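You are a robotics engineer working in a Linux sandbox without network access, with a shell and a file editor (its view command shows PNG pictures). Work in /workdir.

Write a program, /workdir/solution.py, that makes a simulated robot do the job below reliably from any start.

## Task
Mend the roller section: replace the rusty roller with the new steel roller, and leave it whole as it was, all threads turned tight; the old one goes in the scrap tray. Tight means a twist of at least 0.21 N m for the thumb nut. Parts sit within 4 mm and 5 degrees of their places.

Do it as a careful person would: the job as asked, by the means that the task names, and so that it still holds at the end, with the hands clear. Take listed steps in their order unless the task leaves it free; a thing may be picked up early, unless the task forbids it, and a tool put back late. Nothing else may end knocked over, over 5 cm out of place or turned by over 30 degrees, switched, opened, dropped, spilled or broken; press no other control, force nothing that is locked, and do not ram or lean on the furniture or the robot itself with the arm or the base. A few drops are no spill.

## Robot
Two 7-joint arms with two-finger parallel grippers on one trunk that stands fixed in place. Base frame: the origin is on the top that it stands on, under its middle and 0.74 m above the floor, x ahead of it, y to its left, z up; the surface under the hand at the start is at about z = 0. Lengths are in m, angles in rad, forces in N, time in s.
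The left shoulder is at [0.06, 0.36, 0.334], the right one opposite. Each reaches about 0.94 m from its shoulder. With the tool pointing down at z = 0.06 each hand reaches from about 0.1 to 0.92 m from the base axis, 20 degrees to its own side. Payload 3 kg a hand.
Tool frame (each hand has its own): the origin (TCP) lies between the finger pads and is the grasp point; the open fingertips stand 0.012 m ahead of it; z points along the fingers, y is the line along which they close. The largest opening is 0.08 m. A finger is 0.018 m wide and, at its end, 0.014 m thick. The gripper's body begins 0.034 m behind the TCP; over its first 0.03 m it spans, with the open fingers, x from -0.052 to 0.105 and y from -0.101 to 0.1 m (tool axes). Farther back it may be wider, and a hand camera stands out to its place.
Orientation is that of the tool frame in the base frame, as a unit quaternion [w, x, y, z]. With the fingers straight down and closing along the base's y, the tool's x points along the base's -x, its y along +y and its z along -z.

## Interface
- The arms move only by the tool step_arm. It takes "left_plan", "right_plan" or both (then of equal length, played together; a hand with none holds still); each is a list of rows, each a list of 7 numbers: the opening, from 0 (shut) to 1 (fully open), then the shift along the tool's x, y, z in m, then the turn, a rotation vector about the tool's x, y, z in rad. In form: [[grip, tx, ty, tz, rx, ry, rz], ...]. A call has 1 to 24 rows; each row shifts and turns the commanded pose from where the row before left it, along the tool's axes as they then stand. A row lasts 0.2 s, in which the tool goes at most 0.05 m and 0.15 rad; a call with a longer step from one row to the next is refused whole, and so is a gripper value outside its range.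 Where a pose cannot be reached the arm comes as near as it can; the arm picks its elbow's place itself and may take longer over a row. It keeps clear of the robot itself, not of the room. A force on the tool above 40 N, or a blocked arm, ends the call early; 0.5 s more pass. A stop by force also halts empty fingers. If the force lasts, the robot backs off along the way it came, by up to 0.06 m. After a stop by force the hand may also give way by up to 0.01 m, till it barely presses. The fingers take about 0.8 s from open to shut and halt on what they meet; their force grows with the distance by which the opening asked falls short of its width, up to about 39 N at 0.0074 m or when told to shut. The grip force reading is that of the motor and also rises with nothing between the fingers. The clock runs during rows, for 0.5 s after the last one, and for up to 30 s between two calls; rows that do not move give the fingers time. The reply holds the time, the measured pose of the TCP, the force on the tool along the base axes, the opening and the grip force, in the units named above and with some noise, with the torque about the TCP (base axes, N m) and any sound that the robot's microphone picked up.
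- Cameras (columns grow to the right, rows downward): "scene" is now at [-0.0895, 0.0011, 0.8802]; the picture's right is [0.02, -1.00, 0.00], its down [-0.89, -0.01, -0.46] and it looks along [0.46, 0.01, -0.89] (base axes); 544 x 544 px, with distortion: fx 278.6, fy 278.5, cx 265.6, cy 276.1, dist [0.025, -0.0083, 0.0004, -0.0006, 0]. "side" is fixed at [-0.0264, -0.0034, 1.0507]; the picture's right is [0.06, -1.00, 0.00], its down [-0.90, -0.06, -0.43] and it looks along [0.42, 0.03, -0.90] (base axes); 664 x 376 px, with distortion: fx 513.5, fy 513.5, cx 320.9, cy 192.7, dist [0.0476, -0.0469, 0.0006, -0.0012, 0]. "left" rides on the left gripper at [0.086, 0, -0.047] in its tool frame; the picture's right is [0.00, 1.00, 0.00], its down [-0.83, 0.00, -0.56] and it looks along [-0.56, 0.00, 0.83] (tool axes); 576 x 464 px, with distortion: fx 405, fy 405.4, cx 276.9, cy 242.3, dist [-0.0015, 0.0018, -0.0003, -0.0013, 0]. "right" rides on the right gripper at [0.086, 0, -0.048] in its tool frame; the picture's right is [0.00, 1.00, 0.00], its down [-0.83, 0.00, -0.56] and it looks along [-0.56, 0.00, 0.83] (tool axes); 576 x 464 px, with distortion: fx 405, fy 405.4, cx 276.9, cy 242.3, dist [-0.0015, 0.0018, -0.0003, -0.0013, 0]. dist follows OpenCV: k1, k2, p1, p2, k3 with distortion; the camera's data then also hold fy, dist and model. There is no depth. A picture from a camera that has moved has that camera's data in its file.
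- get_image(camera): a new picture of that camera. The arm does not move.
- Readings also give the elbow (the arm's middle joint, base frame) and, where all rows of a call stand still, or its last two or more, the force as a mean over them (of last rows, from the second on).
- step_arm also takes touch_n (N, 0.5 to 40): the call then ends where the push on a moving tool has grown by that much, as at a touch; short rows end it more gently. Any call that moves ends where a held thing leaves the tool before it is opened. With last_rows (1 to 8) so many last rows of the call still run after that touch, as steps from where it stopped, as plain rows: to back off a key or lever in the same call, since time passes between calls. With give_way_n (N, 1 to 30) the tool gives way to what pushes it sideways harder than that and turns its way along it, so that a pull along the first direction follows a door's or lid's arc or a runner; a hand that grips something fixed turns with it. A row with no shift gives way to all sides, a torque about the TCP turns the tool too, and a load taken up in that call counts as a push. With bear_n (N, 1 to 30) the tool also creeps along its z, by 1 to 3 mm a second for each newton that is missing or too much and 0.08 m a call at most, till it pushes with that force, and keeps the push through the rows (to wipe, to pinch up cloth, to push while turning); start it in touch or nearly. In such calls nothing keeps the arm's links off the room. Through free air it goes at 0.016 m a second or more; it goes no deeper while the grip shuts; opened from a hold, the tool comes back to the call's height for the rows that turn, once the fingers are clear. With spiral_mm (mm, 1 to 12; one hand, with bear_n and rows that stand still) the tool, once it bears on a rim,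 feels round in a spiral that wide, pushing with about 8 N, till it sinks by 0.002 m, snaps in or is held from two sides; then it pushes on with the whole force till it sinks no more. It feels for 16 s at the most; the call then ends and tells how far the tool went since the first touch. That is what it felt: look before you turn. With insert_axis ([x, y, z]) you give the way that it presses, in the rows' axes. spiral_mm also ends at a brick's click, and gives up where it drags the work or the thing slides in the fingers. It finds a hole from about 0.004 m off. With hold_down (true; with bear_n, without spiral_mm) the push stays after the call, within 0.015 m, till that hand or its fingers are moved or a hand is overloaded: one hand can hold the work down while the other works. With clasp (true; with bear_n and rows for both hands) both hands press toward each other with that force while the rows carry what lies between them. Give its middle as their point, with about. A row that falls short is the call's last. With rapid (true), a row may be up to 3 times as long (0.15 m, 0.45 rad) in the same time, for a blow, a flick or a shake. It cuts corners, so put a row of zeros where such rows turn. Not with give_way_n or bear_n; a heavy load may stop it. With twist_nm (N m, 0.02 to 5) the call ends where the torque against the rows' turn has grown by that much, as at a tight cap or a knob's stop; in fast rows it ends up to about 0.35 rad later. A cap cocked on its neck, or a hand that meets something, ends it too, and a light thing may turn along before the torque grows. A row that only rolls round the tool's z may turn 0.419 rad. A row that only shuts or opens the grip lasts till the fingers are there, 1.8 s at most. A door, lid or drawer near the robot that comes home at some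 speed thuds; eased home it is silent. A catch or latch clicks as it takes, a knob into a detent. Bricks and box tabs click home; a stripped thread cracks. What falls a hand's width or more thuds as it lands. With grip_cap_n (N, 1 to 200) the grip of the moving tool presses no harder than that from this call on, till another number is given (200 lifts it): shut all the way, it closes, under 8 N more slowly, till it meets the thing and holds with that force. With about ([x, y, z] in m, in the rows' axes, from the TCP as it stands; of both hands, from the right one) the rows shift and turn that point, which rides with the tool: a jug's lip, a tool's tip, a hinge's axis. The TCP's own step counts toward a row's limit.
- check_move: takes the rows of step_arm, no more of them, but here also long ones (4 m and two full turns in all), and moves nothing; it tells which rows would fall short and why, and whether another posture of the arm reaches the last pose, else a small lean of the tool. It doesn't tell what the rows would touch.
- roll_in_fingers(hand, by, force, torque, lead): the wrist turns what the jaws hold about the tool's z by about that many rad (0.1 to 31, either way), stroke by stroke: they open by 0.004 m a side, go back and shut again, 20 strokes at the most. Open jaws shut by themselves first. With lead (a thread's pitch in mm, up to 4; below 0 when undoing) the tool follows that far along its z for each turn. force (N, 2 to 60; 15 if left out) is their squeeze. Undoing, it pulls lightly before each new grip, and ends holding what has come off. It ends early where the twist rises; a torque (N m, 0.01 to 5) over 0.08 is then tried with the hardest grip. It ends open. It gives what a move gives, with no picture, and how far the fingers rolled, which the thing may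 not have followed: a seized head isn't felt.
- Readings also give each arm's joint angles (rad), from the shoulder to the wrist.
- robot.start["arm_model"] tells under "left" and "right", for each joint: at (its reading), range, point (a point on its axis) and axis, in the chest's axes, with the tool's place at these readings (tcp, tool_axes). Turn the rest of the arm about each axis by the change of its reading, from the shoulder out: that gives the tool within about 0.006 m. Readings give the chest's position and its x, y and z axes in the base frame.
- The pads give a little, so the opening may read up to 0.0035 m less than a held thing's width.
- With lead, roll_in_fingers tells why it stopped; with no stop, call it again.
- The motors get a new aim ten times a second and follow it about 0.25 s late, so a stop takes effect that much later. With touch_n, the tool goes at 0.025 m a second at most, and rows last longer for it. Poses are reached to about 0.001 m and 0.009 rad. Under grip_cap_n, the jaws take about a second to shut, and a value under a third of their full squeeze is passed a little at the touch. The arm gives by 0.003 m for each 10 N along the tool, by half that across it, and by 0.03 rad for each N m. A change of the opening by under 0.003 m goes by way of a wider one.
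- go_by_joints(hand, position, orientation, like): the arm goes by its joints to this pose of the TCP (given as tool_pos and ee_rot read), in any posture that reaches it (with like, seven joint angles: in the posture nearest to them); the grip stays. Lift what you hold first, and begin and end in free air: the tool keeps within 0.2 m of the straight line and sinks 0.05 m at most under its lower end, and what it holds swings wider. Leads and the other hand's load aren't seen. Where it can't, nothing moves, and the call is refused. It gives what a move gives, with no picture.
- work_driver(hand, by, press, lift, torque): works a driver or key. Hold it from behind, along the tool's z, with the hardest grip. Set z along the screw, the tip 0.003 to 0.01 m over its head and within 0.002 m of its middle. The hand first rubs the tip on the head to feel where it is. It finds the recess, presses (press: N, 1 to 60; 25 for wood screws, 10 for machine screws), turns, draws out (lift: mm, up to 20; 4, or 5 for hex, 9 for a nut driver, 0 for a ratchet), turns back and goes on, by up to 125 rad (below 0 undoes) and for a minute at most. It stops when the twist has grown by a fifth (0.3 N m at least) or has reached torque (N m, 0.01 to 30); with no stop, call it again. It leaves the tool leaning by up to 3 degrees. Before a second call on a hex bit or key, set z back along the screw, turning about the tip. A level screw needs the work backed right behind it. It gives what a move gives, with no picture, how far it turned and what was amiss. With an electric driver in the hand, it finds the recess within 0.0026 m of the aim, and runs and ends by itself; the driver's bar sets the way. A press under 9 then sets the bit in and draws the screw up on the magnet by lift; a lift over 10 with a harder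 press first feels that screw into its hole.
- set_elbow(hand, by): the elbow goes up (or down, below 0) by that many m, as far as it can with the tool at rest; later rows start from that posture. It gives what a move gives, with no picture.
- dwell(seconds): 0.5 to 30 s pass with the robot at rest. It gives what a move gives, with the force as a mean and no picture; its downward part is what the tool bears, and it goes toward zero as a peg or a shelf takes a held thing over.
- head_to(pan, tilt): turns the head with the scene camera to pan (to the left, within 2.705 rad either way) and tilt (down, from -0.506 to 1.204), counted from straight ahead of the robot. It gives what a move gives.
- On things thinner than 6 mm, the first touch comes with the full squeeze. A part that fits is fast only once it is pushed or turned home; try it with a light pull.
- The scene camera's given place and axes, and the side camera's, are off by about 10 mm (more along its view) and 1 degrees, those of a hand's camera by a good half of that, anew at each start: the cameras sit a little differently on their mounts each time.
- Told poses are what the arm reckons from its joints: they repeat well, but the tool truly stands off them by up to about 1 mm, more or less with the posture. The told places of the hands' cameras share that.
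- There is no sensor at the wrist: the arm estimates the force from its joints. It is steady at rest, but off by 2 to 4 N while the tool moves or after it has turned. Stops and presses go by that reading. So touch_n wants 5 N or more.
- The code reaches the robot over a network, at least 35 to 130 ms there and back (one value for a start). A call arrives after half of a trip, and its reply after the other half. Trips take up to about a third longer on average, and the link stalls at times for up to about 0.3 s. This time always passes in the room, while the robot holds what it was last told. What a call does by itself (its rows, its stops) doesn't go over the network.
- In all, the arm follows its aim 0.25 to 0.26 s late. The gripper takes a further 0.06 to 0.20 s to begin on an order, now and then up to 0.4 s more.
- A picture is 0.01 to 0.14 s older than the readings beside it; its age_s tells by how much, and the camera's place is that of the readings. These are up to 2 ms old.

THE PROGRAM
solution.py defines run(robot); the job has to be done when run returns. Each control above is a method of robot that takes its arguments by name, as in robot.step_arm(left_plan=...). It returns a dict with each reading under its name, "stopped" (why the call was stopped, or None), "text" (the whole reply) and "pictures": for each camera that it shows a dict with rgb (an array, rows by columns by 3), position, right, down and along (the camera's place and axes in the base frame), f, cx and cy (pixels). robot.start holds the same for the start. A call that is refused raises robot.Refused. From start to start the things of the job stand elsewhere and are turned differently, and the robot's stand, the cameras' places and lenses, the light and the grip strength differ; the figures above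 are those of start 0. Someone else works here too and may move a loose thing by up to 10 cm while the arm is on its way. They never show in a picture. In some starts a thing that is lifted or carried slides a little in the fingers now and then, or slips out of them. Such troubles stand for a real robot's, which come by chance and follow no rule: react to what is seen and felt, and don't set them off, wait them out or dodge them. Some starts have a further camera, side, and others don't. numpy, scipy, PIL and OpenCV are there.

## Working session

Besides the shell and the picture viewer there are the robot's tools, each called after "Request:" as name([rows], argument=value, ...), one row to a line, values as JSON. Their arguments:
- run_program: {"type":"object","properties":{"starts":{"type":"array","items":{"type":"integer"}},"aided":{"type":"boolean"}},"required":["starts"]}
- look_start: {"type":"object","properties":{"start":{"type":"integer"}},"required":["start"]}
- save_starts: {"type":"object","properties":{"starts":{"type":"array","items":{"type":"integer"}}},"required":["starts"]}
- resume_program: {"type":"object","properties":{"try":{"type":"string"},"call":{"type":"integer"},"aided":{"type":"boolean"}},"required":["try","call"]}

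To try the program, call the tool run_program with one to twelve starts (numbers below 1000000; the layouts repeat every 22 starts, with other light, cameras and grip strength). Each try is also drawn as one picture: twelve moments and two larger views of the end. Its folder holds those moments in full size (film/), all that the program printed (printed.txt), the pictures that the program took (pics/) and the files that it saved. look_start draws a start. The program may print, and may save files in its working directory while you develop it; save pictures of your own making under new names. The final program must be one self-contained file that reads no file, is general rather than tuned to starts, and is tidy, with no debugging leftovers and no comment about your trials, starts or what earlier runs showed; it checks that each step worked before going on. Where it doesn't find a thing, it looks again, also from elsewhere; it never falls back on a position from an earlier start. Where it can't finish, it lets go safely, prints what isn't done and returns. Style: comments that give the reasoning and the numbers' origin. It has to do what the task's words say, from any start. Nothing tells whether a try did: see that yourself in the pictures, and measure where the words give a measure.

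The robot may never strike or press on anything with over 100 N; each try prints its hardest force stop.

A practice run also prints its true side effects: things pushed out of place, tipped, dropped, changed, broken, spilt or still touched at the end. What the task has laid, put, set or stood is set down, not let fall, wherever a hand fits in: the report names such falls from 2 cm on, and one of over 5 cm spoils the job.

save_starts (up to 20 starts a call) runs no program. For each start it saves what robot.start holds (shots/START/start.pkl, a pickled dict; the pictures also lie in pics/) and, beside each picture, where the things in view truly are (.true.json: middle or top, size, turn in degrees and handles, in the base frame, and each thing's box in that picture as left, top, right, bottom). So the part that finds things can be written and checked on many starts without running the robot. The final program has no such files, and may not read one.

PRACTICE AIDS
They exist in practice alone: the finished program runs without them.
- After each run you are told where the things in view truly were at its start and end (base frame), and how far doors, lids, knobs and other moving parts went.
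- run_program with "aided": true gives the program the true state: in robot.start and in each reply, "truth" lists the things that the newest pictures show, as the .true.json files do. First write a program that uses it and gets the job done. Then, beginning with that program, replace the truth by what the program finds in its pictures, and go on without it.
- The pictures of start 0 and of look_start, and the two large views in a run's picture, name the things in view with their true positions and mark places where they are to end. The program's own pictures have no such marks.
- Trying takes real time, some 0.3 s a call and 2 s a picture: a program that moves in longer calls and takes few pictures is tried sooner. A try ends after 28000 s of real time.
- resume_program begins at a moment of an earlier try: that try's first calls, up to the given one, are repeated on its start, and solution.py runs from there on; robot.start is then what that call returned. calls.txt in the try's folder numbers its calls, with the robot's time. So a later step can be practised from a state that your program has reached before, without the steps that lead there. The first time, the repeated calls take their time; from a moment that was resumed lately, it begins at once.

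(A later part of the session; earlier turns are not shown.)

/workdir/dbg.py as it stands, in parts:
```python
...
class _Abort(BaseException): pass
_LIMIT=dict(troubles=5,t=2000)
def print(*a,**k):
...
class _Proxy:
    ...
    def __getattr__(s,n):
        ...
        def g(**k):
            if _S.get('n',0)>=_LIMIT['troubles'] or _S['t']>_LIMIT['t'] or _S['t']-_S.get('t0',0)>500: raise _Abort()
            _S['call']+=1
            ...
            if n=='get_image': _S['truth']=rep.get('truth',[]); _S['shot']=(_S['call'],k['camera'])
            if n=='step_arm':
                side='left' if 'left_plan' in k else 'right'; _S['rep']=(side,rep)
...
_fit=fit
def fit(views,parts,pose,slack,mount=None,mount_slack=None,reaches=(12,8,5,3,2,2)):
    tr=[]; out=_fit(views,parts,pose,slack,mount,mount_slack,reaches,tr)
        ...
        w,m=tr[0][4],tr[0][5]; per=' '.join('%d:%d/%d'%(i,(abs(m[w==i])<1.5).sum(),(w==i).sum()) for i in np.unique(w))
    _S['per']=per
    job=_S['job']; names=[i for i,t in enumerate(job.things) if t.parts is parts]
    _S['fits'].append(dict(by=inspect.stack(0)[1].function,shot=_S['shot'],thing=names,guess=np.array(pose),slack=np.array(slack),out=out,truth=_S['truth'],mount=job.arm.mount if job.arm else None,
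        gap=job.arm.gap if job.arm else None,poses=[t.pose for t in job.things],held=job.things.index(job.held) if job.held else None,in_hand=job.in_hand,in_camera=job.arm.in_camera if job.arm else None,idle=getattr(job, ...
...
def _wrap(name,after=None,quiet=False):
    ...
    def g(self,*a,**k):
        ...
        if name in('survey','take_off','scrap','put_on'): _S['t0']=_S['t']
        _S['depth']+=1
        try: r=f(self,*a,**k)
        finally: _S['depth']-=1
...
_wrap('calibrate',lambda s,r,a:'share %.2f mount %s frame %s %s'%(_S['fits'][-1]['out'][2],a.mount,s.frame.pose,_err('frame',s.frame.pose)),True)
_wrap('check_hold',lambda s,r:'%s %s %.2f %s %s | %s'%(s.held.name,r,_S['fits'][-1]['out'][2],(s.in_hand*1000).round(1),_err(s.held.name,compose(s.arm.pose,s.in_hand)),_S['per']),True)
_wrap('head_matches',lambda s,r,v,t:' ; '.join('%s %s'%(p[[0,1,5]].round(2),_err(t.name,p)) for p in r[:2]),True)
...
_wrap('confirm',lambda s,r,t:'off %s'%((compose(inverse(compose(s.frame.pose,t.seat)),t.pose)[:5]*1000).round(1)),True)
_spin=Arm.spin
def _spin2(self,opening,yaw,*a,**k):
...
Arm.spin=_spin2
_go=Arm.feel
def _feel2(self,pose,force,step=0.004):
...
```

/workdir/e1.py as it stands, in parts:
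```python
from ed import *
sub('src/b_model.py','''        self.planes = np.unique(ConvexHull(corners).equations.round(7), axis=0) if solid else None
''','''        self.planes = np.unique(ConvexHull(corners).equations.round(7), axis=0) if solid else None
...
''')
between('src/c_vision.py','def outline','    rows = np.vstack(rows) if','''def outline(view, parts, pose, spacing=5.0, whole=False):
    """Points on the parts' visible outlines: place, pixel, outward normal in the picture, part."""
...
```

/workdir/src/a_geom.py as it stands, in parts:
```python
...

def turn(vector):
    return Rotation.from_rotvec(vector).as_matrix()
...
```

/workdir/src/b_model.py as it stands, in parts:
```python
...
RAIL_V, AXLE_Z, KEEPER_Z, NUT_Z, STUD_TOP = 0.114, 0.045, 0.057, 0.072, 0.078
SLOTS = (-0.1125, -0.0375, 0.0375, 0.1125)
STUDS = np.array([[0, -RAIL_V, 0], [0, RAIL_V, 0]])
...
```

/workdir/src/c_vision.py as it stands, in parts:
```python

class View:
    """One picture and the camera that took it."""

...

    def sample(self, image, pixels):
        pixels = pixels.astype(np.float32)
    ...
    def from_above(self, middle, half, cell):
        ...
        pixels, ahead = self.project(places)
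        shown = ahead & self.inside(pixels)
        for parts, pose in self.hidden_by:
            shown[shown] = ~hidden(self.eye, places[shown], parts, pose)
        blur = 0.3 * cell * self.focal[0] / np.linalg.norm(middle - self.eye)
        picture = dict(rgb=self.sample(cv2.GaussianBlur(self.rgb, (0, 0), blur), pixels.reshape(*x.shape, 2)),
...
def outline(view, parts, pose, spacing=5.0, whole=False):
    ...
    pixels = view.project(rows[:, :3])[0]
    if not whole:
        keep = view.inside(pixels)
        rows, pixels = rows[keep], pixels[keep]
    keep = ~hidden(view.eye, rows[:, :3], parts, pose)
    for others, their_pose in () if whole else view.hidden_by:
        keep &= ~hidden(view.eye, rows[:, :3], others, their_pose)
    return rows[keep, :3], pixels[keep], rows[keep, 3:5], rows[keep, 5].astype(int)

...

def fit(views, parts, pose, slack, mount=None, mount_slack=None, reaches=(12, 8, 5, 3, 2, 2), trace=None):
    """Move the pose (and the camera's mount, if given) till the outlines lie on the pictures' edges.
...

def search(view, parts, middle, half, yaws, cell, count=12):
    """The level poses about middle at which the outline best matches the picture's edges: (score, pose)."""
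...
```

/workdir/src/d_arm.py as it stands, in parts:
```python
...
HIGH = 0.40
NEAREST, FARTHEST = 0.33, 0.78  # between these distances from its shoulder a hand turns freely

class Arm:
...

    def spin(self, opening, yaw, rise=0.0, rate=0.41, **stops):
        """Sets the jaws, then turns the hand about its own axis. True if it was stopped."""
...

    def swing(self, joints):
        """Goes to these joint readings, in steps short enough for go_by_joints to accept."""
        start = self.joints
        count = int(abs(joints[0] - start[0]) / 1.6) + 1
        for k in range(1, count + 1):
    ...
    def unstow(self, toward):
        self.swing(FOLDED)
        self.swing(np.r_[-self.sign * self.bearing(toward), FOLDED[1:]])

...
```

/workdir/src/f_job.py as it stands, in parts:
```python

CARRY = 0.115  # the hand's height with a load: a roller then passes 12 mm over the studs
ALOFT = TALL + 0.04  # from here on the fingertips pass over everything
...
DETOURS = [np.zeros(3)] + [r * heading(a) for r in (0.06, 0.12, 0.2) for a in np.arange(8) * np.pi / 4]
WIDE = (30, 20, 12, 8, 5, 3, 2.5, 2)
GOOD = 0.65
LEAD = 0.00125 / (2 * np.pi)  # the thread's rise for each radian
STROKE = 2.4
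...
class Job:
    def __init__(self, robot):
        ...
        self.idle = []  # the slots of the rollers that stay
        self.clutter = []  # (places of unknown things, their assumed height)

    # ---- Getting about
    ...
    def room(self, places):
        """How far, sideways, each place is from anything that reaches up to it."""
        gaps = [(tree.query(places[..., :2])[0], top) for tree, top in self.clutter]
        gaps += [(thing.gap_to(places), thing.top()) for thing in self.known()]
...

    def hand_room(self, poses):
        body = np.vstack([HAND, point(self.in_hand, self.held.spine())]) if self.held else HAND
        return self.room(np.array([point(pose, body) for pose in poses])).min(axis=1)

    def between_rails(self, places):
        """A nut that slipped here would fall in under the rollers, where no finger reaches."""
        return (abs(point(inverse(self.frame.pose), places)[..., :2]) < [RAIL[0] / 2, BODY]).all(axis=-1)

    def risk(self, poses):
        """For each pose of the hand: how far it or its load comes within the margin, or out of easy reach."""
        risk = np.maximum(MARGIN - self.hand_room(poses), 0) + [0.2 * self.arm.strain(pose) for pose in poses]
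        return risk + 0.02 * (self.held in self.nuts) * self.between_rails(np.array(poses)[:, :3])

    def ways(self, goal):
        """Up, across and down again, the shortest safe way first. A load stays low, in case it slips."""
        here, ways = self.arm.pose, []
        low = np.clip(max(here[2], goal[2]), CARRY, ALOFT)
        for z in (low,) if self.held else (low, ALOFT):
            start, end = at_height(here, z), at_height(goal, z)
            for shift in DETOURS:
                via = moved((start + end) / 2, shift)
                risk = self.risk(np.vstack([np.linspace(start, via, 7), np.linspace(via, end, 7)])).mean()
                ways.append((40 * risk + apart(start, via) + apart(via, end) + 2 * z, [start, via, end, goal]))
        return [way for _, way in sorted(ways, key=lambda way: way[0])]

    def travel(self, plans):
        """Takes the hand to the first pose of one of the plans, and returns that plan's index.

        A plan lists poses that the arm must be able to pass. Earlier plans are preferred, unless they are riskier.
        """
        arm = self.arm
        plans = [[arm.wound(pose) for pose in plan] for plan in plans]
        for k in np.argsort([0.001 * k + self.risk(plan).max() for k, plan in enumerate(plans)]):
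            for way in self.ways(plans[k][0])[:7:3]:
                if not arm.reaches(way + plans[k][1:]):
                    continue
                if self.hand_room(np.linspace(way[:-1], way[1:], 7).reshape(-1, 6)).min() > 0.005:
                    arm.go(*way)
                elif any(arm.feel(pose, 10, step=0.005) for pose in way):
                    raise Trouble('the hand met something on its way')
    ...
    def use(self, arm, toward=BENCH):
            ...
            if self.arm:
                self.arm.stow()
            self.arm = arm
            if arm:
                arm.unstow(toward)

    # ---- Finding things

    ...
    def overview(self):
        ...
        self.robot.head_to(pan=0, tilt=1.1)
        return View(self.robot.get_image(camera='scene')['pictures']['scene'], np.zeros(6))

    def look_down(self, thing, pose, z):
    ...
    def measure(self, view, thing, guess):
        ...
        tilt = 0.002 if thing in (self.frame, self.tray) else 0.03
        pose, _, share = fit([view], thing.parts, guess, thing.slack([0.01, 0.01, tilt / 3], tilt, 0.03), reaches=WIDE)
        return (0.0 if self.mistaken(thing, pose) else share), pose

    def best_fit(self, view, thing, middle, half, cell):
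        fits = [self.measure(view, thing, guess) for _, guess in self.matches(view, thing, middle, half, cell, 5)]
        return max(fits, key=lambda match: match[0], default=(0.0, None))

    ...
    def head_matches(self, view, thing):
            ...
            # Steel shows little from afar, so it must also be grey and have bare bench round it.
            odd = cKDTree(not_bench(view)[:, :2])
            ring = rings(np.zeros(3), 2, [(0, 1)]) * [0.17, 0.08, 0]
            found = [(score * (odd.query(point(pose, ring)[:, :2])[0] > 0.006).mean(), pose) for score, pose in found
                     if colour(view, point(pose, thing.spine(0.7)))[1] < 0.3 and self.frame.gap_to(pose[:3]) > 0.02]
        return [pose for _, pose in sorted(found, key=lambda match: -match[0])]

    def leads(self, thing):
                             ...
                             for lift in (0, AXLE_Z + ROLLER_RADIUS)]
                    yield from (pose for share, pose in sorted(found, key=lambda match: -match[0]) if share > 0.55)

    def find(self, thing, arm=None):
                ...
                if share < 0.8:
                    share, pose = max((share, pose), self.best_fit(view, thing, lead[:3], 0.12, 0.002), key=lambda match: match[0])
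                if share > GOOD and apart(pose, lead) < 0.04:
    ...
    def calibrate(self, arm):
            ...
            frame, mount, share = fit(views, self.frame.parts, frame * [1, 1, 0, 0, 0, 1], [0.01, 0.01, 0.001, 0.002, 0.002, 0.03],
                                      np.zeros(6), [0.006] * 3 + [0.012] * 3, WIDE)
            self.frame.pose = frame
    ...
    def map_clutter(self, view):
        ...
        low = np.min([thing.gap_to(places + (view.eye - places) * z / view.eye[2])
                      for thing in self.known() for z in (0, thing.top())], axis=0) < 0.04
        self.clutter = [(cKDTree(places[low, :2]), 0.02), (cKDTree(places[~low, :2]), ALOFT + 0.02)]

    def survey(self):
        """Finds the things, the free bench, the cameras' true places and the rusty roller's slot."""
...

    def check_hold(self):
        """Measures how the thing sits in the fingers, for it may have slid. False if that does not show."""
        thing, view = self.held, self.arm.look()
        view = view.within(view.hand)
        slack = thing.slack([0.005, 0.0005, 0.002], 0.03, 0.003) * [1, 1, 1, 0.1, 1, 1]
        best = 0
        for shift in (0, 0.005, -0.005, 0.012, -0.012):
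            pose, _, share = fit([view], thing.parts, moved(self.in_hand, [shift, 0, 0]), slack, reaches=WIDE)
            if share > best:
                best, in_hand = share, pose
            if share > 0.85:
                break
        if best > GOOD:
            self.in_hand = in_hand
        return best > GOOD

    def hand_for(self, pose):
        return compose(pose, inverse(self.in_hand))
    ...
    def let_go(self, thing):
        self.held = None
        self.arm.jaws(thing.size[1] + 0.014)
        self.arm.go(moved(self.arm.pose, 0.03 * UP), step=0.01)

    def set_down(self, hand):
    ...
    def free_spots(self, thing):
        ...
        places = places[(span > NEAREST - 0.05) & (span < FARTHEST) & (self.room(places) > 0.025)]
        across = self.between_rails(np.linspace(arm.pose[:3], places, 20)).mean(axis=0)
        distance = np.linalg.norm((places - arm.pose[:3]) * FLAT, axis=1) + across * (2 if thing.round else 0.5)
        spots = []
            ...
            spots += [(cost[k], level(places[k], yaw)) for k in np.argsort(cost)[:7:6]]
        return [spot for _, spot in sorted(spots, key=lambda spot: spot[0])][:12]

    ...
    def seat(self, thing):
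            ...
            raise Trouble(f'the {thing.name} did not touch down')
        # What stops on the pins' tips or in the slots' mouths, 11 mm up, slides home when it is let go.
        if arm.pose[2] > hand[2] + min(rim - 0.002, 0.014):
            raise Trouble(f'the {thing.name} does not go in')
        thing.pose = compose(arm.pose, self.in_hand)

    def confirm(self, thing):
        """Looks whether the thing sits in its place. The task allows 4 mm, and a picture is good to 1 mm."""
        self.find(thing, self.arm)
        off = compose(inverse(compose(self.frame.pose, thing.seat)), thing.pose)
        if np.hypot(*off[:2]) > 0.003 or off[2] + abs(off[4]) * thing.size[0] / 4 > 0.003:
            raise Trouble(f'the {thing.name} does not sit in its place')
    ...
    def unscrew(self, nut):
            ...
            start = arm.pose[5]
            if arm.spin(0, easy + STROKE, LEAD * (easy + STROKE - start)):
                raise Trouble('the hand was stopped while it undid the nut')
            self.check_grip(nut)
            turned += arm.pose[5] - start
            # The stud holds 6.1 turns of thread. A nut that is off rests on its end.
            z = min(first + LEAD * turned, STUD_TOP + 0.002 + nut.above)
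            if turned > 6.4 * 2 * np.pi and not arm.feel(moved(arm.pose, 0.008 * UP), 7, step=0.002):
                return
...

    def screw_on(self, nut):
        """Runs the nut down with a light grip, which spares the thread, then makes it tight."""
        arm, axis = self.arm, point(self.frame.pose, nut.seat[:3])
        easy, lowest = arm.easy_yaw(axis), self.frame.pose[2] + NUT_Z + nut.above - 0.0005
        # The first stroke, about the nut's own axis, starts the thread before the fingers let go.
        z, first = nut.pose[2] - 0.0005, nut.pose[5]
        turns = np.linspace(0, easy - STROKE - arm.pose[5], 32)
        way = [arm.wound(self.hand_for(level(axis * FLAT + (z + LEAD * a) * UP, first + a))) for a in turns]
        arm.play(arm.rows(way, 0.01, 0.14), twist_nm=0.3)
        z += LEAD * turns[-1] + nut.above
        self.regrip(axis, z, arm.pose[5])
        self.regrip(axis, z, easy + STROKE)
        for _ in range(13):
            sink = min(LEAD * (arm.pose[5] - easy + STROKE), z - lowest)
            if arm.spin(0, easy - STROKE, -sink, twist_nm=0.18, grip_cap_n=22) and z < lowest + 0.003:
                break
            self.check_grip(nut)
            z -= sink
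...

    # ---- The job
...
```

```bash
cd /workdir; rm -rf src_v2; cp -r src src_v2; cat ed.py; cat > e2.py <<'EOF'
from ed import *
V='src/c_vision.py'; A='src/d_arm.py'; J='src/f_job.py'
sub(V,"def fit(views, parts, pose, slack, mount=None, mount_slack=None, reaches=(12, 8, 5, 3, 2, 2), trace=None):",
      "def fit(views, parts, pose, slack, mount=None, mount_slack=None, reaches=REACHES, trace=None):",
 "\nclass View:","\nREACHES = (30, 20, 12, 8, 5, 3, 2.5, 2)  # how many pixels from the outline an edge is looked for, round by round\n\n\nclass View:",
 "def search(view,",'''def refine(view, parts, guess, slack):
    """The best of several fits: (share, pose). A long reach mends a poor guess, but may lose a good one."""
    best = 0.0, guess
    for skip in (4, 2, 0):
        pose, _, share = fit([view], parts, guess, slack, reaches=REACHES[skip:])
        best = max(best, (share, pose), key=first_of)
        if share > 0.9:
            break
    return best


def search(view,''')
sub('src/a_geom.py',"def turn(vector):","def first_of(pair):\n    return pair[0]\n\n\ndef turn(vector):")
sub(A,"count = int(abs(joints[0] - start[0]) / 1.6) + 1","count = int(abs(joints[0] - start[0]) / 1.25) + 1",
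 "self.swing(np.r_[-self.sign * self.bearing(toward), FOLDED[1:]])","self.swing(np.r_[np.clip(-self.sign * self.bearing(toward), -1.2, 1.2), FOLDED[1:]])")
between(A,"    def spin(self","    def swing(",'''    def spin(self, opening, yaw, rise=0.0):
        """Sets the jaws, then turns the hand about its own axis."""
        self.opening, by = opening, yaw - self.pose[5]
        count, grip = int(abs(by) / 0.41) + 1, opening / FULL_OPENING
        if stopped := self.play([[grip, 0, 0, 0, 0, 0, 0]] + [[grip, 0, 0, -rise / count, 0, 0, -by / count]] * count):
            raise Trouble(f'the {self.side} arm {stopped}')

    def tighten(self, by):
        """Rolls the nut between the fingers on by that angle at most. Returns the angle, and whether it got tight."""
        reply = self.robot.roll_in_fingers(hand=self.side, by=by, force=30, torque=TIGHT, lead=1000 * PITCH)
        self.read(reply)
        self.opening = self.gap
        return reply['fingers rolled'], 'torque asked' in (reply['stopped'] or '')

''')
sub(A,"NEAREST, FARTHEST =","TIGHT = 0.32  # N m: half as much again as is asked for, since the arm only estimates its twist\nNEAREST, FARTHEST =")
sub('src/b_model.py',"SLOTS = (","PITCH, THREAD = 0.00125, 6.1 * 2 * np.pi  # a nut's travel for each turn, and its turn from loose to tight\nSLOTS = (")
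sub(J,"WIDE = (30, 20, 12, 8, 5, 3, 2.5, 2)\n","",
 "LEAD = 0.00125 / (2 * np.pi)  # the thread's rise for each radian","LEAD = PITCH / (2 * np.pi)",
 "CARRY = 0.115 ","LOW = 0.065  # the hand's body still passes 2 cm over the studs, and a load has under 5 cm to fall\nCARRY = 0.115 ",
 "np.zeros(6), [0.006] * 3 + [0.012] * 3, WIDE)","np.zeros(6), [0.006] * 3 + [0.012] * 3)",
 '''        pose, _, share = fit([view], thing.parts, guess, thing.slack([0.01, 0.01, tilt / 3], tilt, 0.03), reaches=WIDE)
''','''        share, pose = refine(view, thing.parts, guess, thing.slack([0.01, 0.01, tilt / 3], tilt, 0.03))
''')
between(J,"    def hand_room(self","    def travel(",'''    def hand_room(self, poses):
        body = HAND
        if self.held:
            underside = point(self.in_hand, self.held.spine()) - (self.held.size[2] / 2 + 0.008) * UP
            body = np.vstack([HAND, underside])
        return self.room(np.array([point(pose, body) for pose in poses])).min(axis=1)

    def room_along(self, way):
        return self.hand_room(np.linspace(way[:-1], way[1:], 9).reshape(-1, 6)).min()

    def risk(self, poses):
        """For each pose of the hand: how far it or its load comes within the margin, or out of easy reach."""
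        return np.maximum(MARGIN - self.hand_room(poses), 0) + [0.2 * self.arm.strain(pose) for pose in poses]

    def gate(self, pose):
        """A nut that slips over the frame may fall in under the rollers, so it comes and goes by the rail's outside."""
        if self.held not in self.nuts or self.frame.gap_to(pose[:3]) > 0:
            return pose
        u, v, _ = point(inverse(self.frame.pose), pose[:3])
        return np.r_[point(self.frame.pose, [u, np.sign(v) * (RAIL_V + 0.065), pose[2]]), pose[3:]]

    def ways(self, goal):
        """Up, across and down again, the shortest safe way first. A load stays low, in case it slips."""
        first, last, ways = self.gate(self.arm.pose), self.gate(goal), []
        usual = np.clip(max(first[2], last[2]), CARRY, ALOFT)
        for z in (LOW, usual) if self.held else (usual, ALOFT):
            start, end = at_height(first, z), at_height(last, z)
            for shift in DETOURS:
                via = moved((start + end) / 2, shift)
                poses = np.vstack([np.linspace(start, via, 7), np.linspace(via, end, 7)])
                risk = self.risk(poses) + 0.03 * (self.held in self.nuts) * (self.frame.gap_to(poses[:, :3]) < 0.02)
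                if z > LOW or self.room_along([start, via, end]) > 0.02:
                    cost = 40 * risk.mean() + apart(start, via) + apart(via, end) + 2 * z
                    ways.append((cost, [first, start, via, end, last, goal]))
        return [way for _, way in sorted(ways, key=first_of)]

''')
sub(J,"if self.hand_room(np.linspace(way[:-1], way[1:], 7).reshape(-1, 6)).min() > 0.005:","if self.room_along(way) > 0.005:",
'''                self.arm.stow()
            self.arm = arm
            if arm:
                arm.unstow(toward)
''','''                self.arm.stow()
                self.arm = None
            if arm:
                arm.unstow(toward)
                self.arm = arm
''')
between(J,"    def check_hold(self","    def hand_for(",'''    def check_hold(self):
        """Measures how the thing sits in the fingers, for it may have slid. False if that does not show."""
        thing, view = self.held, self.arm.look()
        view = view.within(view.hand)
        slack = thing.slack([0.005, 0.0005, 0.002], 0.03, 0.003) * [1, 1, 1, 0.1, 1, 1]
        best = 0.0, self.in_hand
        for shift in (0, 0.005, -0.005, 0.012, -0.012):
            share, pose = refine(view, thing.parts, moved(self.in_hand, [shift, 0, 0]), slack)
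            # Of two fits that are about as good, the one with the smaller slide is the likelier.
            best = max(best, (share - 8 * abs(pose[0] - self.in_hand[0]), pose), key=first_of)
            if share > 0.85:
                break
        if best[0] > 0.6:
            self.in_hand = best[1]
        return best[0] > 0.6

''')
between(J,"        # What stops on the pins' tips","    def confirm(",'''        # What stops on the pins' tips or in the slots' mouths, 11 mm up, slides home when it is let go.
        highest = hand[2] + min(rim - 0.003, 0.014)
        if arm.pose[2] > highest:
            arm.play([[0] * 7] * 4, bear_n=8, spiral_mm=4)
        if arm.pose[2] > highest:
            raise Trouble(f'the {thing.name} does not go in')
        self.check_grip(thing)
        thing.pose = compose(arm.pose, self.in_hand)

''')
sub(J,'''        """Looks whether the thing sits in its place. The task allows 4 mm, and a picture is good to 1 mm."""''',
 '''        """Looks whether the thing sits in its place.

        The task allows 4 mm, and a picture is good to 1 mm. A nut that is a turn short of its seat is not tight.
        """''',
 "off[2] + abs(off[4]) * thing.size[0] / 4 > 0.003:","off[2] + abs(off[4]) * thing.size[0] / 4 > (PITCH if thing.round else 0.003):",
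'''            if arm.spin(0, easy + STROKE, LEAD * (easy + STROKE - start)):
                raise Trouble('the hand was stopped while it undid the nut')
''','''            arm.spin(0, easy + STROKE, LEAD * (easy + STROKE - start))
''',
"            # The stud holds 6.1 turns of thread. A nut that is off rests on its end.\n","            # A nut that is off rests on the thread's end.\n",
"if turned > 6.4 * 2 * np.pi and","if turned > THREAD + 2 and")
between(J,"    def screw_on(","    # ---- The job",'''    def screw_on(self, nut):
        """Turns the held nut, which rests on the thread's end, till it is tight."""
        arm, turned = self.arm, 1.5
        # The first stroke, about the nut's own axis, starts the thread before the fingers let go.
        arm.go(*(self.hand_for(nut.pose - [0, 0, 0.0003 + LEAD * angle, 0, 0, angle]) for angle in np.linspace(0, turned, 12)))
        self.held, nut.pose = None, compose(self.frame.pose, nut.seat)
        tight = False
        for _ in range(10):
            to_go = max(THREAD - turned, 0)
            self.regrip(nut.pose[:3], nut.pose[2] + nut.above + LEAD * to_go, arm.pose[5])
            rolled, stopped = arm.tighten(min(to_go + 3, 31))
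            # The twist is only an estimate, so a stop must come near the thread's end, and is tried once more.
            if tight:
                return
            turned += rolled
            tight = stopped and turned > THREAD - 2.5
        raise Trouble('the nut does not get tight')

''')
sub(J,'''            self.held = None
            self.screw_on(thing)
            thing.pose = compose(self.frame.pose, thing.seat)
''','''            self.screw_on(thing)
''',
"across = self.between_rails(np.linspace(arm.pose[:3], places, 20)).mean(axis=0)\n        distance = np.linalg.norm((places - arm.pose[:3]) * FLAT, axis=1) + across * (2 if thing.round else 0.5)",
"here = self.gate(arm.pose)[:3]\n        across = (self.frame.gap_to(np.linspace(here, places, 20)) == 0).mean(axis=0)\n        distance = np.linalg.norm((places - here) * FLAT, axis=1) + across * (4 if thing.round else 0.5)")
EOF
python3 e2.py; grep -n "key=lambda match: match\[0\]\|key=lambda spot" src/f_job.py | cut -c1-60
cat > off.py <<'EOF'
"""offline Job on a logged head picture"""
from fv import *
class FakeRobot:
    class Refused(Exception): pass
    def __init__(s,L): s.start=pickle.load(open(f'/workdir/shots/{L%22}/start.pkl','rb'))
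def head_pic(d):
    calls=[int(l.split()[0]) for l in open(d+'/calls.txt') if 'get_image' in l]
    return picture(d,calls[0],'scene')
def job_for(d):
    L=int(d.split('start')[-1]); r=FakeRobot(L); job=Job(r); pic=head_pic(d)
    r.head_to=lambda **k:None; r.get_image=lambda camera:{'pictures':{'scene':pic}}
    return job,job.overview(),L
def truths(L):
    import lay
    fr,tr,nw,T=lay.layout(L%22)
    P=lambda t,z,add=0: None if t is None else level([*t['centre'][:2],z if z is not None else t['centre'][2]],np.radians(t['yaw']+add))
    return P(fr,0,90),P(tr,0.02),P(nw,None)
EOF
ls -d runs/01[0-6]* | tr '\n' ' '
```

```text
def sub(path,*pairs):
    s=open(path).read()
    for a,b in zip(pairs[::2],pairs[1::2]):
        assert s.count(a)==1,(path,s.count(a),a)
        s=s.replace(a,b)
    open(path,'w').write(s)
def between(path,a,b,new):
    s=open(path).read(); i=s.index(a); j=s.index(b,i+1) if b else len(s)
    open(path,'w').write(s[:i]+new+s[j:])
156:        return max(fits, key=lambda match: match[0], def
201:                    share, pose = max((share, pose), sel
435:        return [spot for _, spot in sorted(spots, key=la
runs/010_start1 runs/010_start13 runs/010_start19 runs/010_start21 runs/010_start4 runs/010_start5 runs/011_start1 runs/011_start11 runs/011_start13 runs/011_start4 runs/012_start1 runs/013_start1 runs/013_start13 runs/014_start0 runs/014_start19 runs/015_start0 runs/015_start1 runs/015_start11 runs/015_start12 runs/015_start19 runs/015_start4 runs/016_start110 runs/016_start111 runs/016_start114 runs/016_start121 runs/016_start122 runs/016_start126 runs/016_start129 runs/016_start131 
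```

```bash
cd /workdir; cat > e3.py <<'EOF'
from ed import *
V='src/c_vision.py'; A='src/d_arm.py'; J='src/f_job.py'
sub(V,'''        shown = ahead & self.inside(pixels)
        for parts, pose in self.hidden_by:
            shown[shown] = ~hidden(self.eye, places[shown], parts, pose)
''','''        shown = ahead & self.inside(pixels)
        shown[shown] = ~self.covered(places[shown])
''',
"    def sample(self",'''    def covered(self, places):
        """Which places lie behind something else."""
        found = np.zeros(len(places), bool)
        for parts, pose in self.hidden_by:
            found |= hidden(self.eye, places, parts, pose)
        return found

    def sample(self''',
'''    keep = ~hidden(view.eye, rows[:, :3], parts, pose)
    for others, their_pose in () if whole else view.hidden_by:
        keep &= ~hidden(view.eye, rows[:, :3], others, their_pose)
''','''    keep = ~hidden(view.eye, rows[:, :3], parts, pose) & ~view.covered(rows[:, :3])
''',
'''    if not whole:
        keep = view.inside(pixels)
        rows, pixels = rows[keep], pixels[keep]
''','''    rows, pixels = rows[view.inside(pixels) | whole], pixels[view.inside(pixels) | whole]
''')
sub(J,'''        return View(self.robot.get_image(camera='scene')['pictures']['scene'], np.zeros(6))
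''','''        shoulders = [Part(rings(arm.shoulder, 2, [(-0.05, 0.09), (0.03, 0.1)])) for arm in self.arms]
        return View(self.robot.get_image(camera='scene')['pictures']['scene'], np.zeros(6), [(shoulders, np.zeros(6))])
''',
'''            odd = cKDTree(not_bench(view)[:, :2])
''','''            odd = not_bench(view)
            odd = cKDTree(odd[~view.covered(odd), :2])
''',
'''axis=0) < 0.04
        self.clutter = [(cKDTree(places[low, :2]), 0.02), (cKDTree(places[~low, :2]), ALOFT + 0.02)]
''','''axis=0) < 0.04
        low |= view.covered(places)
        self.low_clutter, self.tall_clutter = cKDTree(places[low, :2]), cKDTree(places[~low, :2])
''',
"        self.clutter = []  # (places of unknown things, their assumed height)\n","        self.low_clutter = self.tall_clutter = None  # the places of what else is on the bench\n",
"for tree, top in self.clutter]","for tree, top in ((self.low_clutter, 0.02), (self.tall_clutter, HIGH - 0.06))]",
'''        return (0.0 if self.mistaken(thing, pose) else share), pose
''','''        # The leaflet's print has edges enough to fit much of any outline.
        return (0.0 if self.mistaken(thing, pose) else share - 0.25 * (self.tall_clutter.query(pose[:2])[0] < 0.005)), pose
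''',
"return max(fits, key=lambda match: match[0], default","return max(fits, key=first_of, default",
"0.12, 0.002), key=lambda match: match[0])","0.12, 0.002), key=first_of)",
"sorted(spots, key=lambda spot: spot[0])","sorted(spots, key=first_of)",
"                    arm.go(*way)\n","                    arm.go(*way, step=0.025 if self.held else 0.04)\n")
EOF
python3 e3.py; cat > t23.py <<'EOF'
from off import *
ims=[]
for d in sys.argv[1:]:
    d='runs/'+d; job,view,L=job_for(d); fr,tr,nw=truths(L); out=d
    for th,t in ((job.frame,fr),(job.tray,tr),(job.new,nw)):
        m=job.head_matches(view,th); th.pose=m[0]
        if t is not None: out+=' %s rank %s'%(th.name[:5],[k for k,p in enumerate(m) if apart(p,t)<0.05][:1])
    print(out)
    job.map_clutter(view); job.frame.pose=fr
    S=400; px=lambda p:(int(330-p[1]*S),int(370-p[0]*S)); im=np.full((400,660,3),255,np.uint8)
    for tree,c in ((job.low_clutter,(200,200,200)),(job.tall_clutter,(120,120,120))):
        for p in tree.data: cv2.circle(im,px(p),1,c,-1)
    for th in (job.frame,job.tray,job.new):
        c=point(th.pose,np.array([[1,1,0],[1,-1,0],[-1,-1,0],[-1,1,0]])*th.size/2); cv2.polylines(im,[np.array([px(p) for p in c])],True,(0,0,255))
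    job.old.seat=job.new.seat=level([-0.0375,0,AXLE_Z],np.pi/2)
    for th in (job.old,*job.keepers,*job.nuts): th.pose=compose(fr,th.seat)
    for k in (0,1):
      for th in (job.nuts[k],job.keepers[k]):
        arm=job.arm=job.arms_for(th.pose)[0]; yaw=arm.easy_yaw(th.pose)+2.4 if th.round else arm.facing(th.pose)
        arm.pose=level(at_height(th.pose,CARRY)[:3],yaw); job.held=th; job.in_hand=level([0,0,-th.above],0)
        sp=job.free_spots(th); hands=[job.hand_for(s) for s in sp]
        plans=[[arm.wound(at_height(h,CARRY)),arm.wound(h)] for h in hands]
        kk=np.argsort([0.001*i+job.risk(p).max() for i,p in enumerate(plans)])[0]
        way=job.ways(plans[kk][0])[0]; col=(255,0,0) if arm.side=='left' else (0,160,0)
        cv2.polylines(im,[np.array([px(p) for p in [arm.pose]+way])],False,col); th.pose=sp[kk]; job.held=None
        if th.round:
            for s in sp: cv2.circle(im,px(s),2,col,-1)
            cv2.circle(im,px(th.pose),6,col,1); print('  nut',arm.side,kk,th.pose.round(2)[[0,1]],'z',way[2][2],'room %.3f'%job.room_along(way))
        else: cv2.line(im,*[px(p) for p in point(th.pose,th.spine()[[0,-1]])],(230,180,0),4)
    ims.append(label(im,d))
cv2.imwrite('v/a.png',np.vstack([np.hstack(ims[k:k+2]) for k in range(0,len(ims),2)])[...,::-1])
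EOF
python3 t23.py 016_start114 016_start121 016_start122 016_start129 016_start110 016_start131
```

```text
runs/016_start114 frame rank [0] new r rank []
  nut left 0 [ 0.42 -0.12] z 0.065 room 0.077
  nut right 1 [0.2  0.32] z 0.115 room 0.000
runs/016_start121 frame rank [0] scrap rank [0] new r rank [0]
  nut left 0 [ 0.1  -0.24] z 0.115 room 0.002
  nut left 0 [0.31 0.08] z 0.065 room 0.081
runs/016_start122 frame rank [0] scrap rank [0] new r rank [0]
  nut left 0 [ 0.4  -0.05] z 0.065 room 0.041
  nut right 3 [0.34 0.36] z 0.115 room 0.001
runs/016_start129 frame rank [0] new r rank [0]
  nut left 0 [ 0.44 -0.17] z 0.065 room 0.076
  nut right 0 [0.5  0.21] z 0.11500000000000003 room 0.001
runs/016_start110 frame rank [0] scrap rank [0] new r rank [0]
  nut left 0 [ 0.44 -0.22] z 0.065 room 0.057
  nut left 0 [0.48 0.41] z 0.065 room 0.022
runs/016_start131 frame rank [0] scrap rank [0] new r rank [0]
  nut left 0 [ 0.43 -0.25] z 0.065 room 0.042
  nut left 0 [0.43 0.23] z 0.115 room 0.016
```

View /workdir/v/a.png

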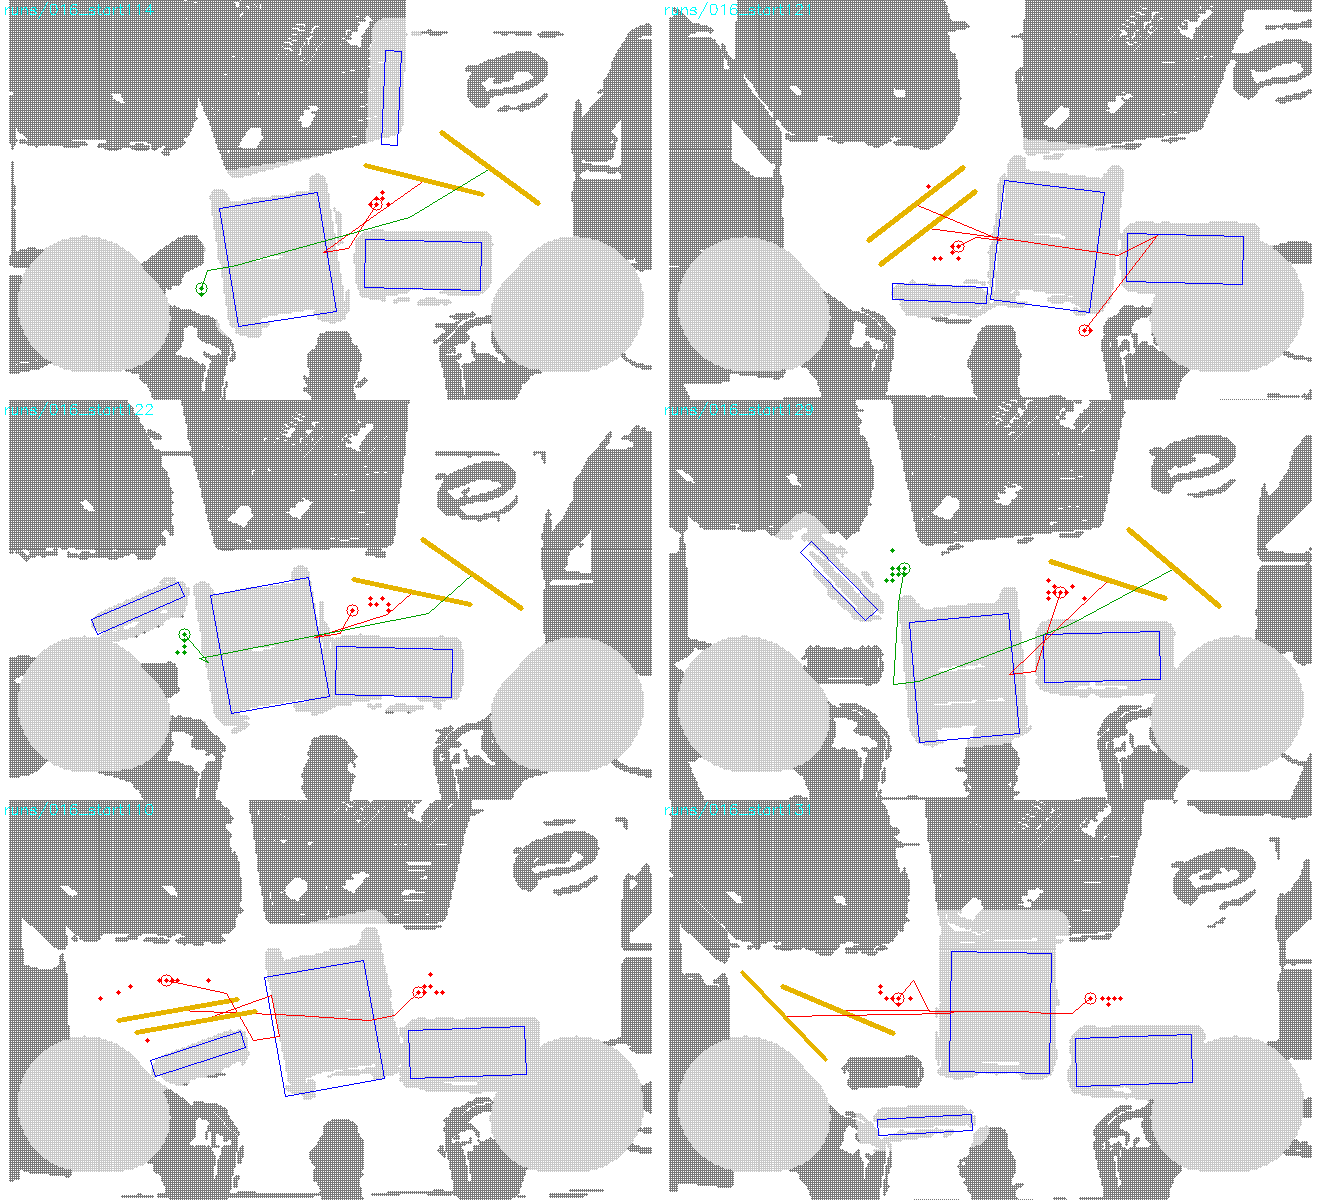

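```bash
cd /workdir; cat > t24.py <<'EOF'
from off import *
for d in sys.argv[1:]:
    d='runs/'+d; job,view,L=job_for(d); fr,tr,nw=truths(L); job.frame.pose=job.head_matches(view,job.frame)[0]; th=job.new
    found=search(view,th.parts,job.on_bench(th,BENCH),0.6,np.arange(0,np.pi,4*0.003/th.size[0]),0.003,2000)
    print(d,[(k,round(float(s),2),p[[0,1,5]].round(2)) for k,(s,p) in enumerate(found) if apart(p,nw)<0.08][:3],nw[[0,1,5]].round(2),'| s150',round(float(found[190][0]),2))
    odd=not_bench(view); odd=cKDTree(odd[~view.covered(odd),:2]); ring=rings(np.zeros(3),2,[(0,1)])*[0.17,0.08,0]
    R=[(s*(odd.query(point(p,ring)[:,:2])[0]>0.006).mean(),s,p) for s,p in found[:1000] if colour(view,point(p,th.spine(0.7)))[1]<0.3 and job.frame.gap_to(p[:3])>0.02]
    R.sort(key=lambda r:-r[0]); print('   ',[(round(float(a),2),round(float(s),2),p[[0,1]].round(2).tolist(),'T' if apart(p,nw)<0.08 else '') for a,s,p in R[:5]])
EOF
python3 t24.py 016_start114 015_start4 016_start121 016_start122 016_start129 016_start110 016_start131 016_start126 016_start111
```

```text
runs/016_start114 [(138, 0.31, array([0.26, 0.37, 2.19])), (193, 0.27, array([0.23, 0.42, 2.19])), (257, 0.25, array([0.27, 0.44, 2.03]))] [ 0.26  0.43 -0.98] | s150 0.28
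    [(0.25, 0.43, [0.68, -0.15], ''), (0.24, 0.33, [-0.04, -0.32], ''), (0.23, 0.25, [0.72, -0.46], ''), (0.23, 0.36, [0.64, -0.15], ''), (0.22, 0.31, [-0.01, -0.31], '')]
runs/015_start4 [(157, 0.29, array([0.27, 0.39, 2.14])), (253, 0.25, array([0.26, 0.44, 2.19])), (257, 0.25, array([0.24, 0.43, 2.34]))] [ 0.26  0.43 -0.98] | s150 0.28
    [(0.24, 0.33, [-0.03, -0.29], ''), (0.24, 0.25, [0.26, 0.44], 'T'), (0.22, 0.26, [0.78, -0.44], ''), (0.22, 0.32, [-0.0, -0.28], ''), (0.21, 0.24, [0.72, -0.37], '')]
runs/016_start121 [(6, 0.51, array([0.17, 0.13, 1.47])), (9, 0.49, array([0.19, 0.13, 1.53])), (19, 0.46, array([0.17, 0.11, 1.47]))] [ 0.18  0.14 -1.66] | s150 0.29
    [(0.4, 0.49, [0.19, 0.13], 'T'), (0.39, 0.51, [0.17, 0.13], 'T'), (0.36, 0.46, [0.17, 0.11], 'T'), (0.32, 0.41, [0.19, 0.11], 'T'), (0.29, 0.4, [0.17, 0.15], 'T')]
runs/016_start122 [(16, 0.46, array([0.4 , 0.48, 1.98])), (18, 0.45, array([0.37, 0.46, 1.98])), (19, 0.45, array([0.38, 0.47, 1.98]))] [0.42 0.46 2.01] | s150 0.29
    [(0.4, 0.46, [0.4, 0.48], 'T'), (0.38, 0.42, [0.41, 0.46], 'T'), (0.36, 0.4, [0.39, 0.49], 'T'), (0.36, 0.45, [0.38, 0.47], 'T'), (0.32, 0.44, [0.36, 0.48], 'T')]
runs/016_start129 [(20, 0.43, array([0.47, 0.38, 0.76])), (69, 0.35, array([0.49, 0.4 , 0.76])), (82, 0.34, array([0.46, 0.35, 0.81]))] [0.46 0.36 0.75] | s150 0.29
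    [(0.35, 0.43, [0.47, 0.38], 'T'), (0.27, 0.34, [0.46, 0.35], 'T'), (0.26, 0.33, [0.01, 0.3], ''), (0.25, 0.46, [0.69, -0.26], ''), (0.24, 0.32, [-0.02, 0.31], '')]
runs/016_start110 [(20, 0.45, array([0.29, 0.33, 1.88])), (24, 0.43, array([0.25, 0.34, 1.93])), (29, 0.42, array([0.27, 0.32, 2.08]))] [ 0.27  0.34 -1.24] | s150 0.29
    [(0.44, 0.45, [0.29, 0.33], 'T'), (0.38, 0.42, [0.27, 0.32], 'T'), (0.36, 0.38, [0.28, 0.35], 'T'), (0.35, 0.36, [0.3, 0.31], 'T'), (0.26, 0.32, [0.83, -0.59], '')]
runs/016_start131 [(18, 0.49, array([0.11, 0.16, 1.63])), (26, 0.47, array([0.14, 0.16, 1.58])), (31, 0.46, array([0.1 , 0.16, 1.63]))] [ 0.14  0.16 -1.57] | s150 0.29
    [(0.35, 0.49, [0.11, 0.16], 'T'), (0.3, 0.47, [0.14, 0.16], 'T'), (0.3, 0.41, [0.11, 0.18], 'T'), (0.27, 0.46, [0.1, 0.16], 'T'), (0.26, 0.37, [0.11, 0.09], 'T')]
runs/016_start126 [(13, 0.48, array([0.4 , 0.26, 2.95])), (43, 0.41, array([0.39, 0.26, 2.95])), (44, 0.41, array([0.43, 0.25, 3.05]))] [ 0.42  0.26 -0.21] | s150 0.31
    [(0.36, 0.48, [0.4, 0.26], 'T'), (0.3, 0.41, [0.43, 0.25], 'T'), (0.28, 0.41, [0.39, 0.26], 'T'), (0.26, 0.35, [-0.01, 0.29], ''), (0.25, 0.46, [0.69, -0.19], '')]
runs/016_start111 [(9, 0.48, array([0.21, 0.28, 1.37])), (38, 0.4, array([0.19, 0.28, 1.32])), (44, 0.39, array([0.21, 0.26, 1.32]))] [ 0.2   0.29 -1.82] | s150 0.29
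    [(0.39, 0.48, [0.21, 0.28], 'T'), (0.33, 0.4, [0.19, 0.28], 'T'), (0.31, 0.37, [0.22, 0.3], 'T'), (0.29, 0.39, [0.21, 0.26], 'T'), (0.27, 0.31, [0.2, 0.3], 'T')]
```

```bash
cd /workdir; cat > e4.py <<'EOF'
from ed import *
J='src/f_job.py'
sub(J,"        return [pose for _, pose in sorted(found, key=lambda match: -match[0])]",
      "        # Chance edges score up to about 0.27.\n        return [pose for score, pose in sorted(found, key=first_of, reverse=True) if score > 0.28]",
 "sorted(found, key=lambda match: -match[0]) if share","sorted(found, key=first_of, reverse=True) if share",
 "        gaps = [(tree.query(places[..., :2])[0], top) for tree, top in ((self.low_clutter, 0.02), (self.tall_clutter, HIGH - 0.06))]\n",
 '''        # The rim of the low clutter is mostly shadow.
        gaps = [(self.low_clutter.query(places[..., :2])[0] + 0.015, 0.02), (self.tall_clutter.query(places[..., :2])[0], ALOFT + 0.02)]
''')
between(J,"    def rails(self","    def work(self",'''    def nearer_first(self, things):
        """First the thing that the working arm serves, which saves a change of arms."""
        return sorted(things, key=lambda thing: self.arms_for(point(self.frame.pose, thing.seat[:3]))[0] is not self.arm)

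    def steps(self):
        for step, things in ((self.take_off, self.nuts), (self.take_off, self.keepers), (self.scrap, [self.old]),
                             (self.put_on, [self.new]), (self.put_on, self.keepers), (self.put_on, self.nuts)):
            yield from ((step, thing) for thing in self.nearer_first(things))

''')
D='dbg.py'
sub(D,"def fit(views,parts,pose,slack,mount=None,mount_slack=None,reaches=(12,8,5,3,2,2)):","def fit(views,parts,pose,slack,mount=None,mount_slack=None,reaches=REACHES):",
 "    _S['per']=per\n","    if out[2]>=_S.get('best',0): _S['per']=per; _S['best']=out[2]\n",
 "by=inspect.stack(0)[1].function,","by=inspect.stack(0)[2].function,",
 "        _S['depth']+=1\n","        _S['depth']+=1; _S['best']=0\n",
 "(s.held.name,r,_S['fits'][-1]['out'][2],","(s.held.name,r,_S['best'],",
 "_LIMIT=dict(troubles=5,t=2000)","_LIMIT=dict(troubles=5,t=2400)",
 "_S['t']-_S.get('t0',0)>500","_S['t']-_S.get('t0',0)>600",
 "            if n=='step_arm':","            if n=='roll_in_fingers': print('  roll',k['by'].__round__(1),rep['fingers rolled'],rep['strokes'],(rep['stopped'] or '')[:60],'z %.4f'%rep[k['hand']+'_tool_pos'][2])\n            if n=='step_arm':")
between(D,"_spin=Arm.spin","_go=Arm.feel","")
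EOF
python3 e4.py; python3 t23.py 016_start121 016_start110 ; ./mk.sh dbg.py
```

```text
runs/016_start121 frame rank [0] scrap rank [0] new r rank [0]
  nut left 0 [ 0.37 -0.34] z 0.065 room 0.028
  nut left 0 [0.32 0.07] z 0.065 room 0.097
runs/016_start110 frame rank [0] scrap rank [0] new r rank [0]
  nut left 0 [ 0.43 -0.2 ] z 0.065 room 0.072
  nut left 0 [0.4  0.29] z 0.065 room 0.022
1365 solution.py
```

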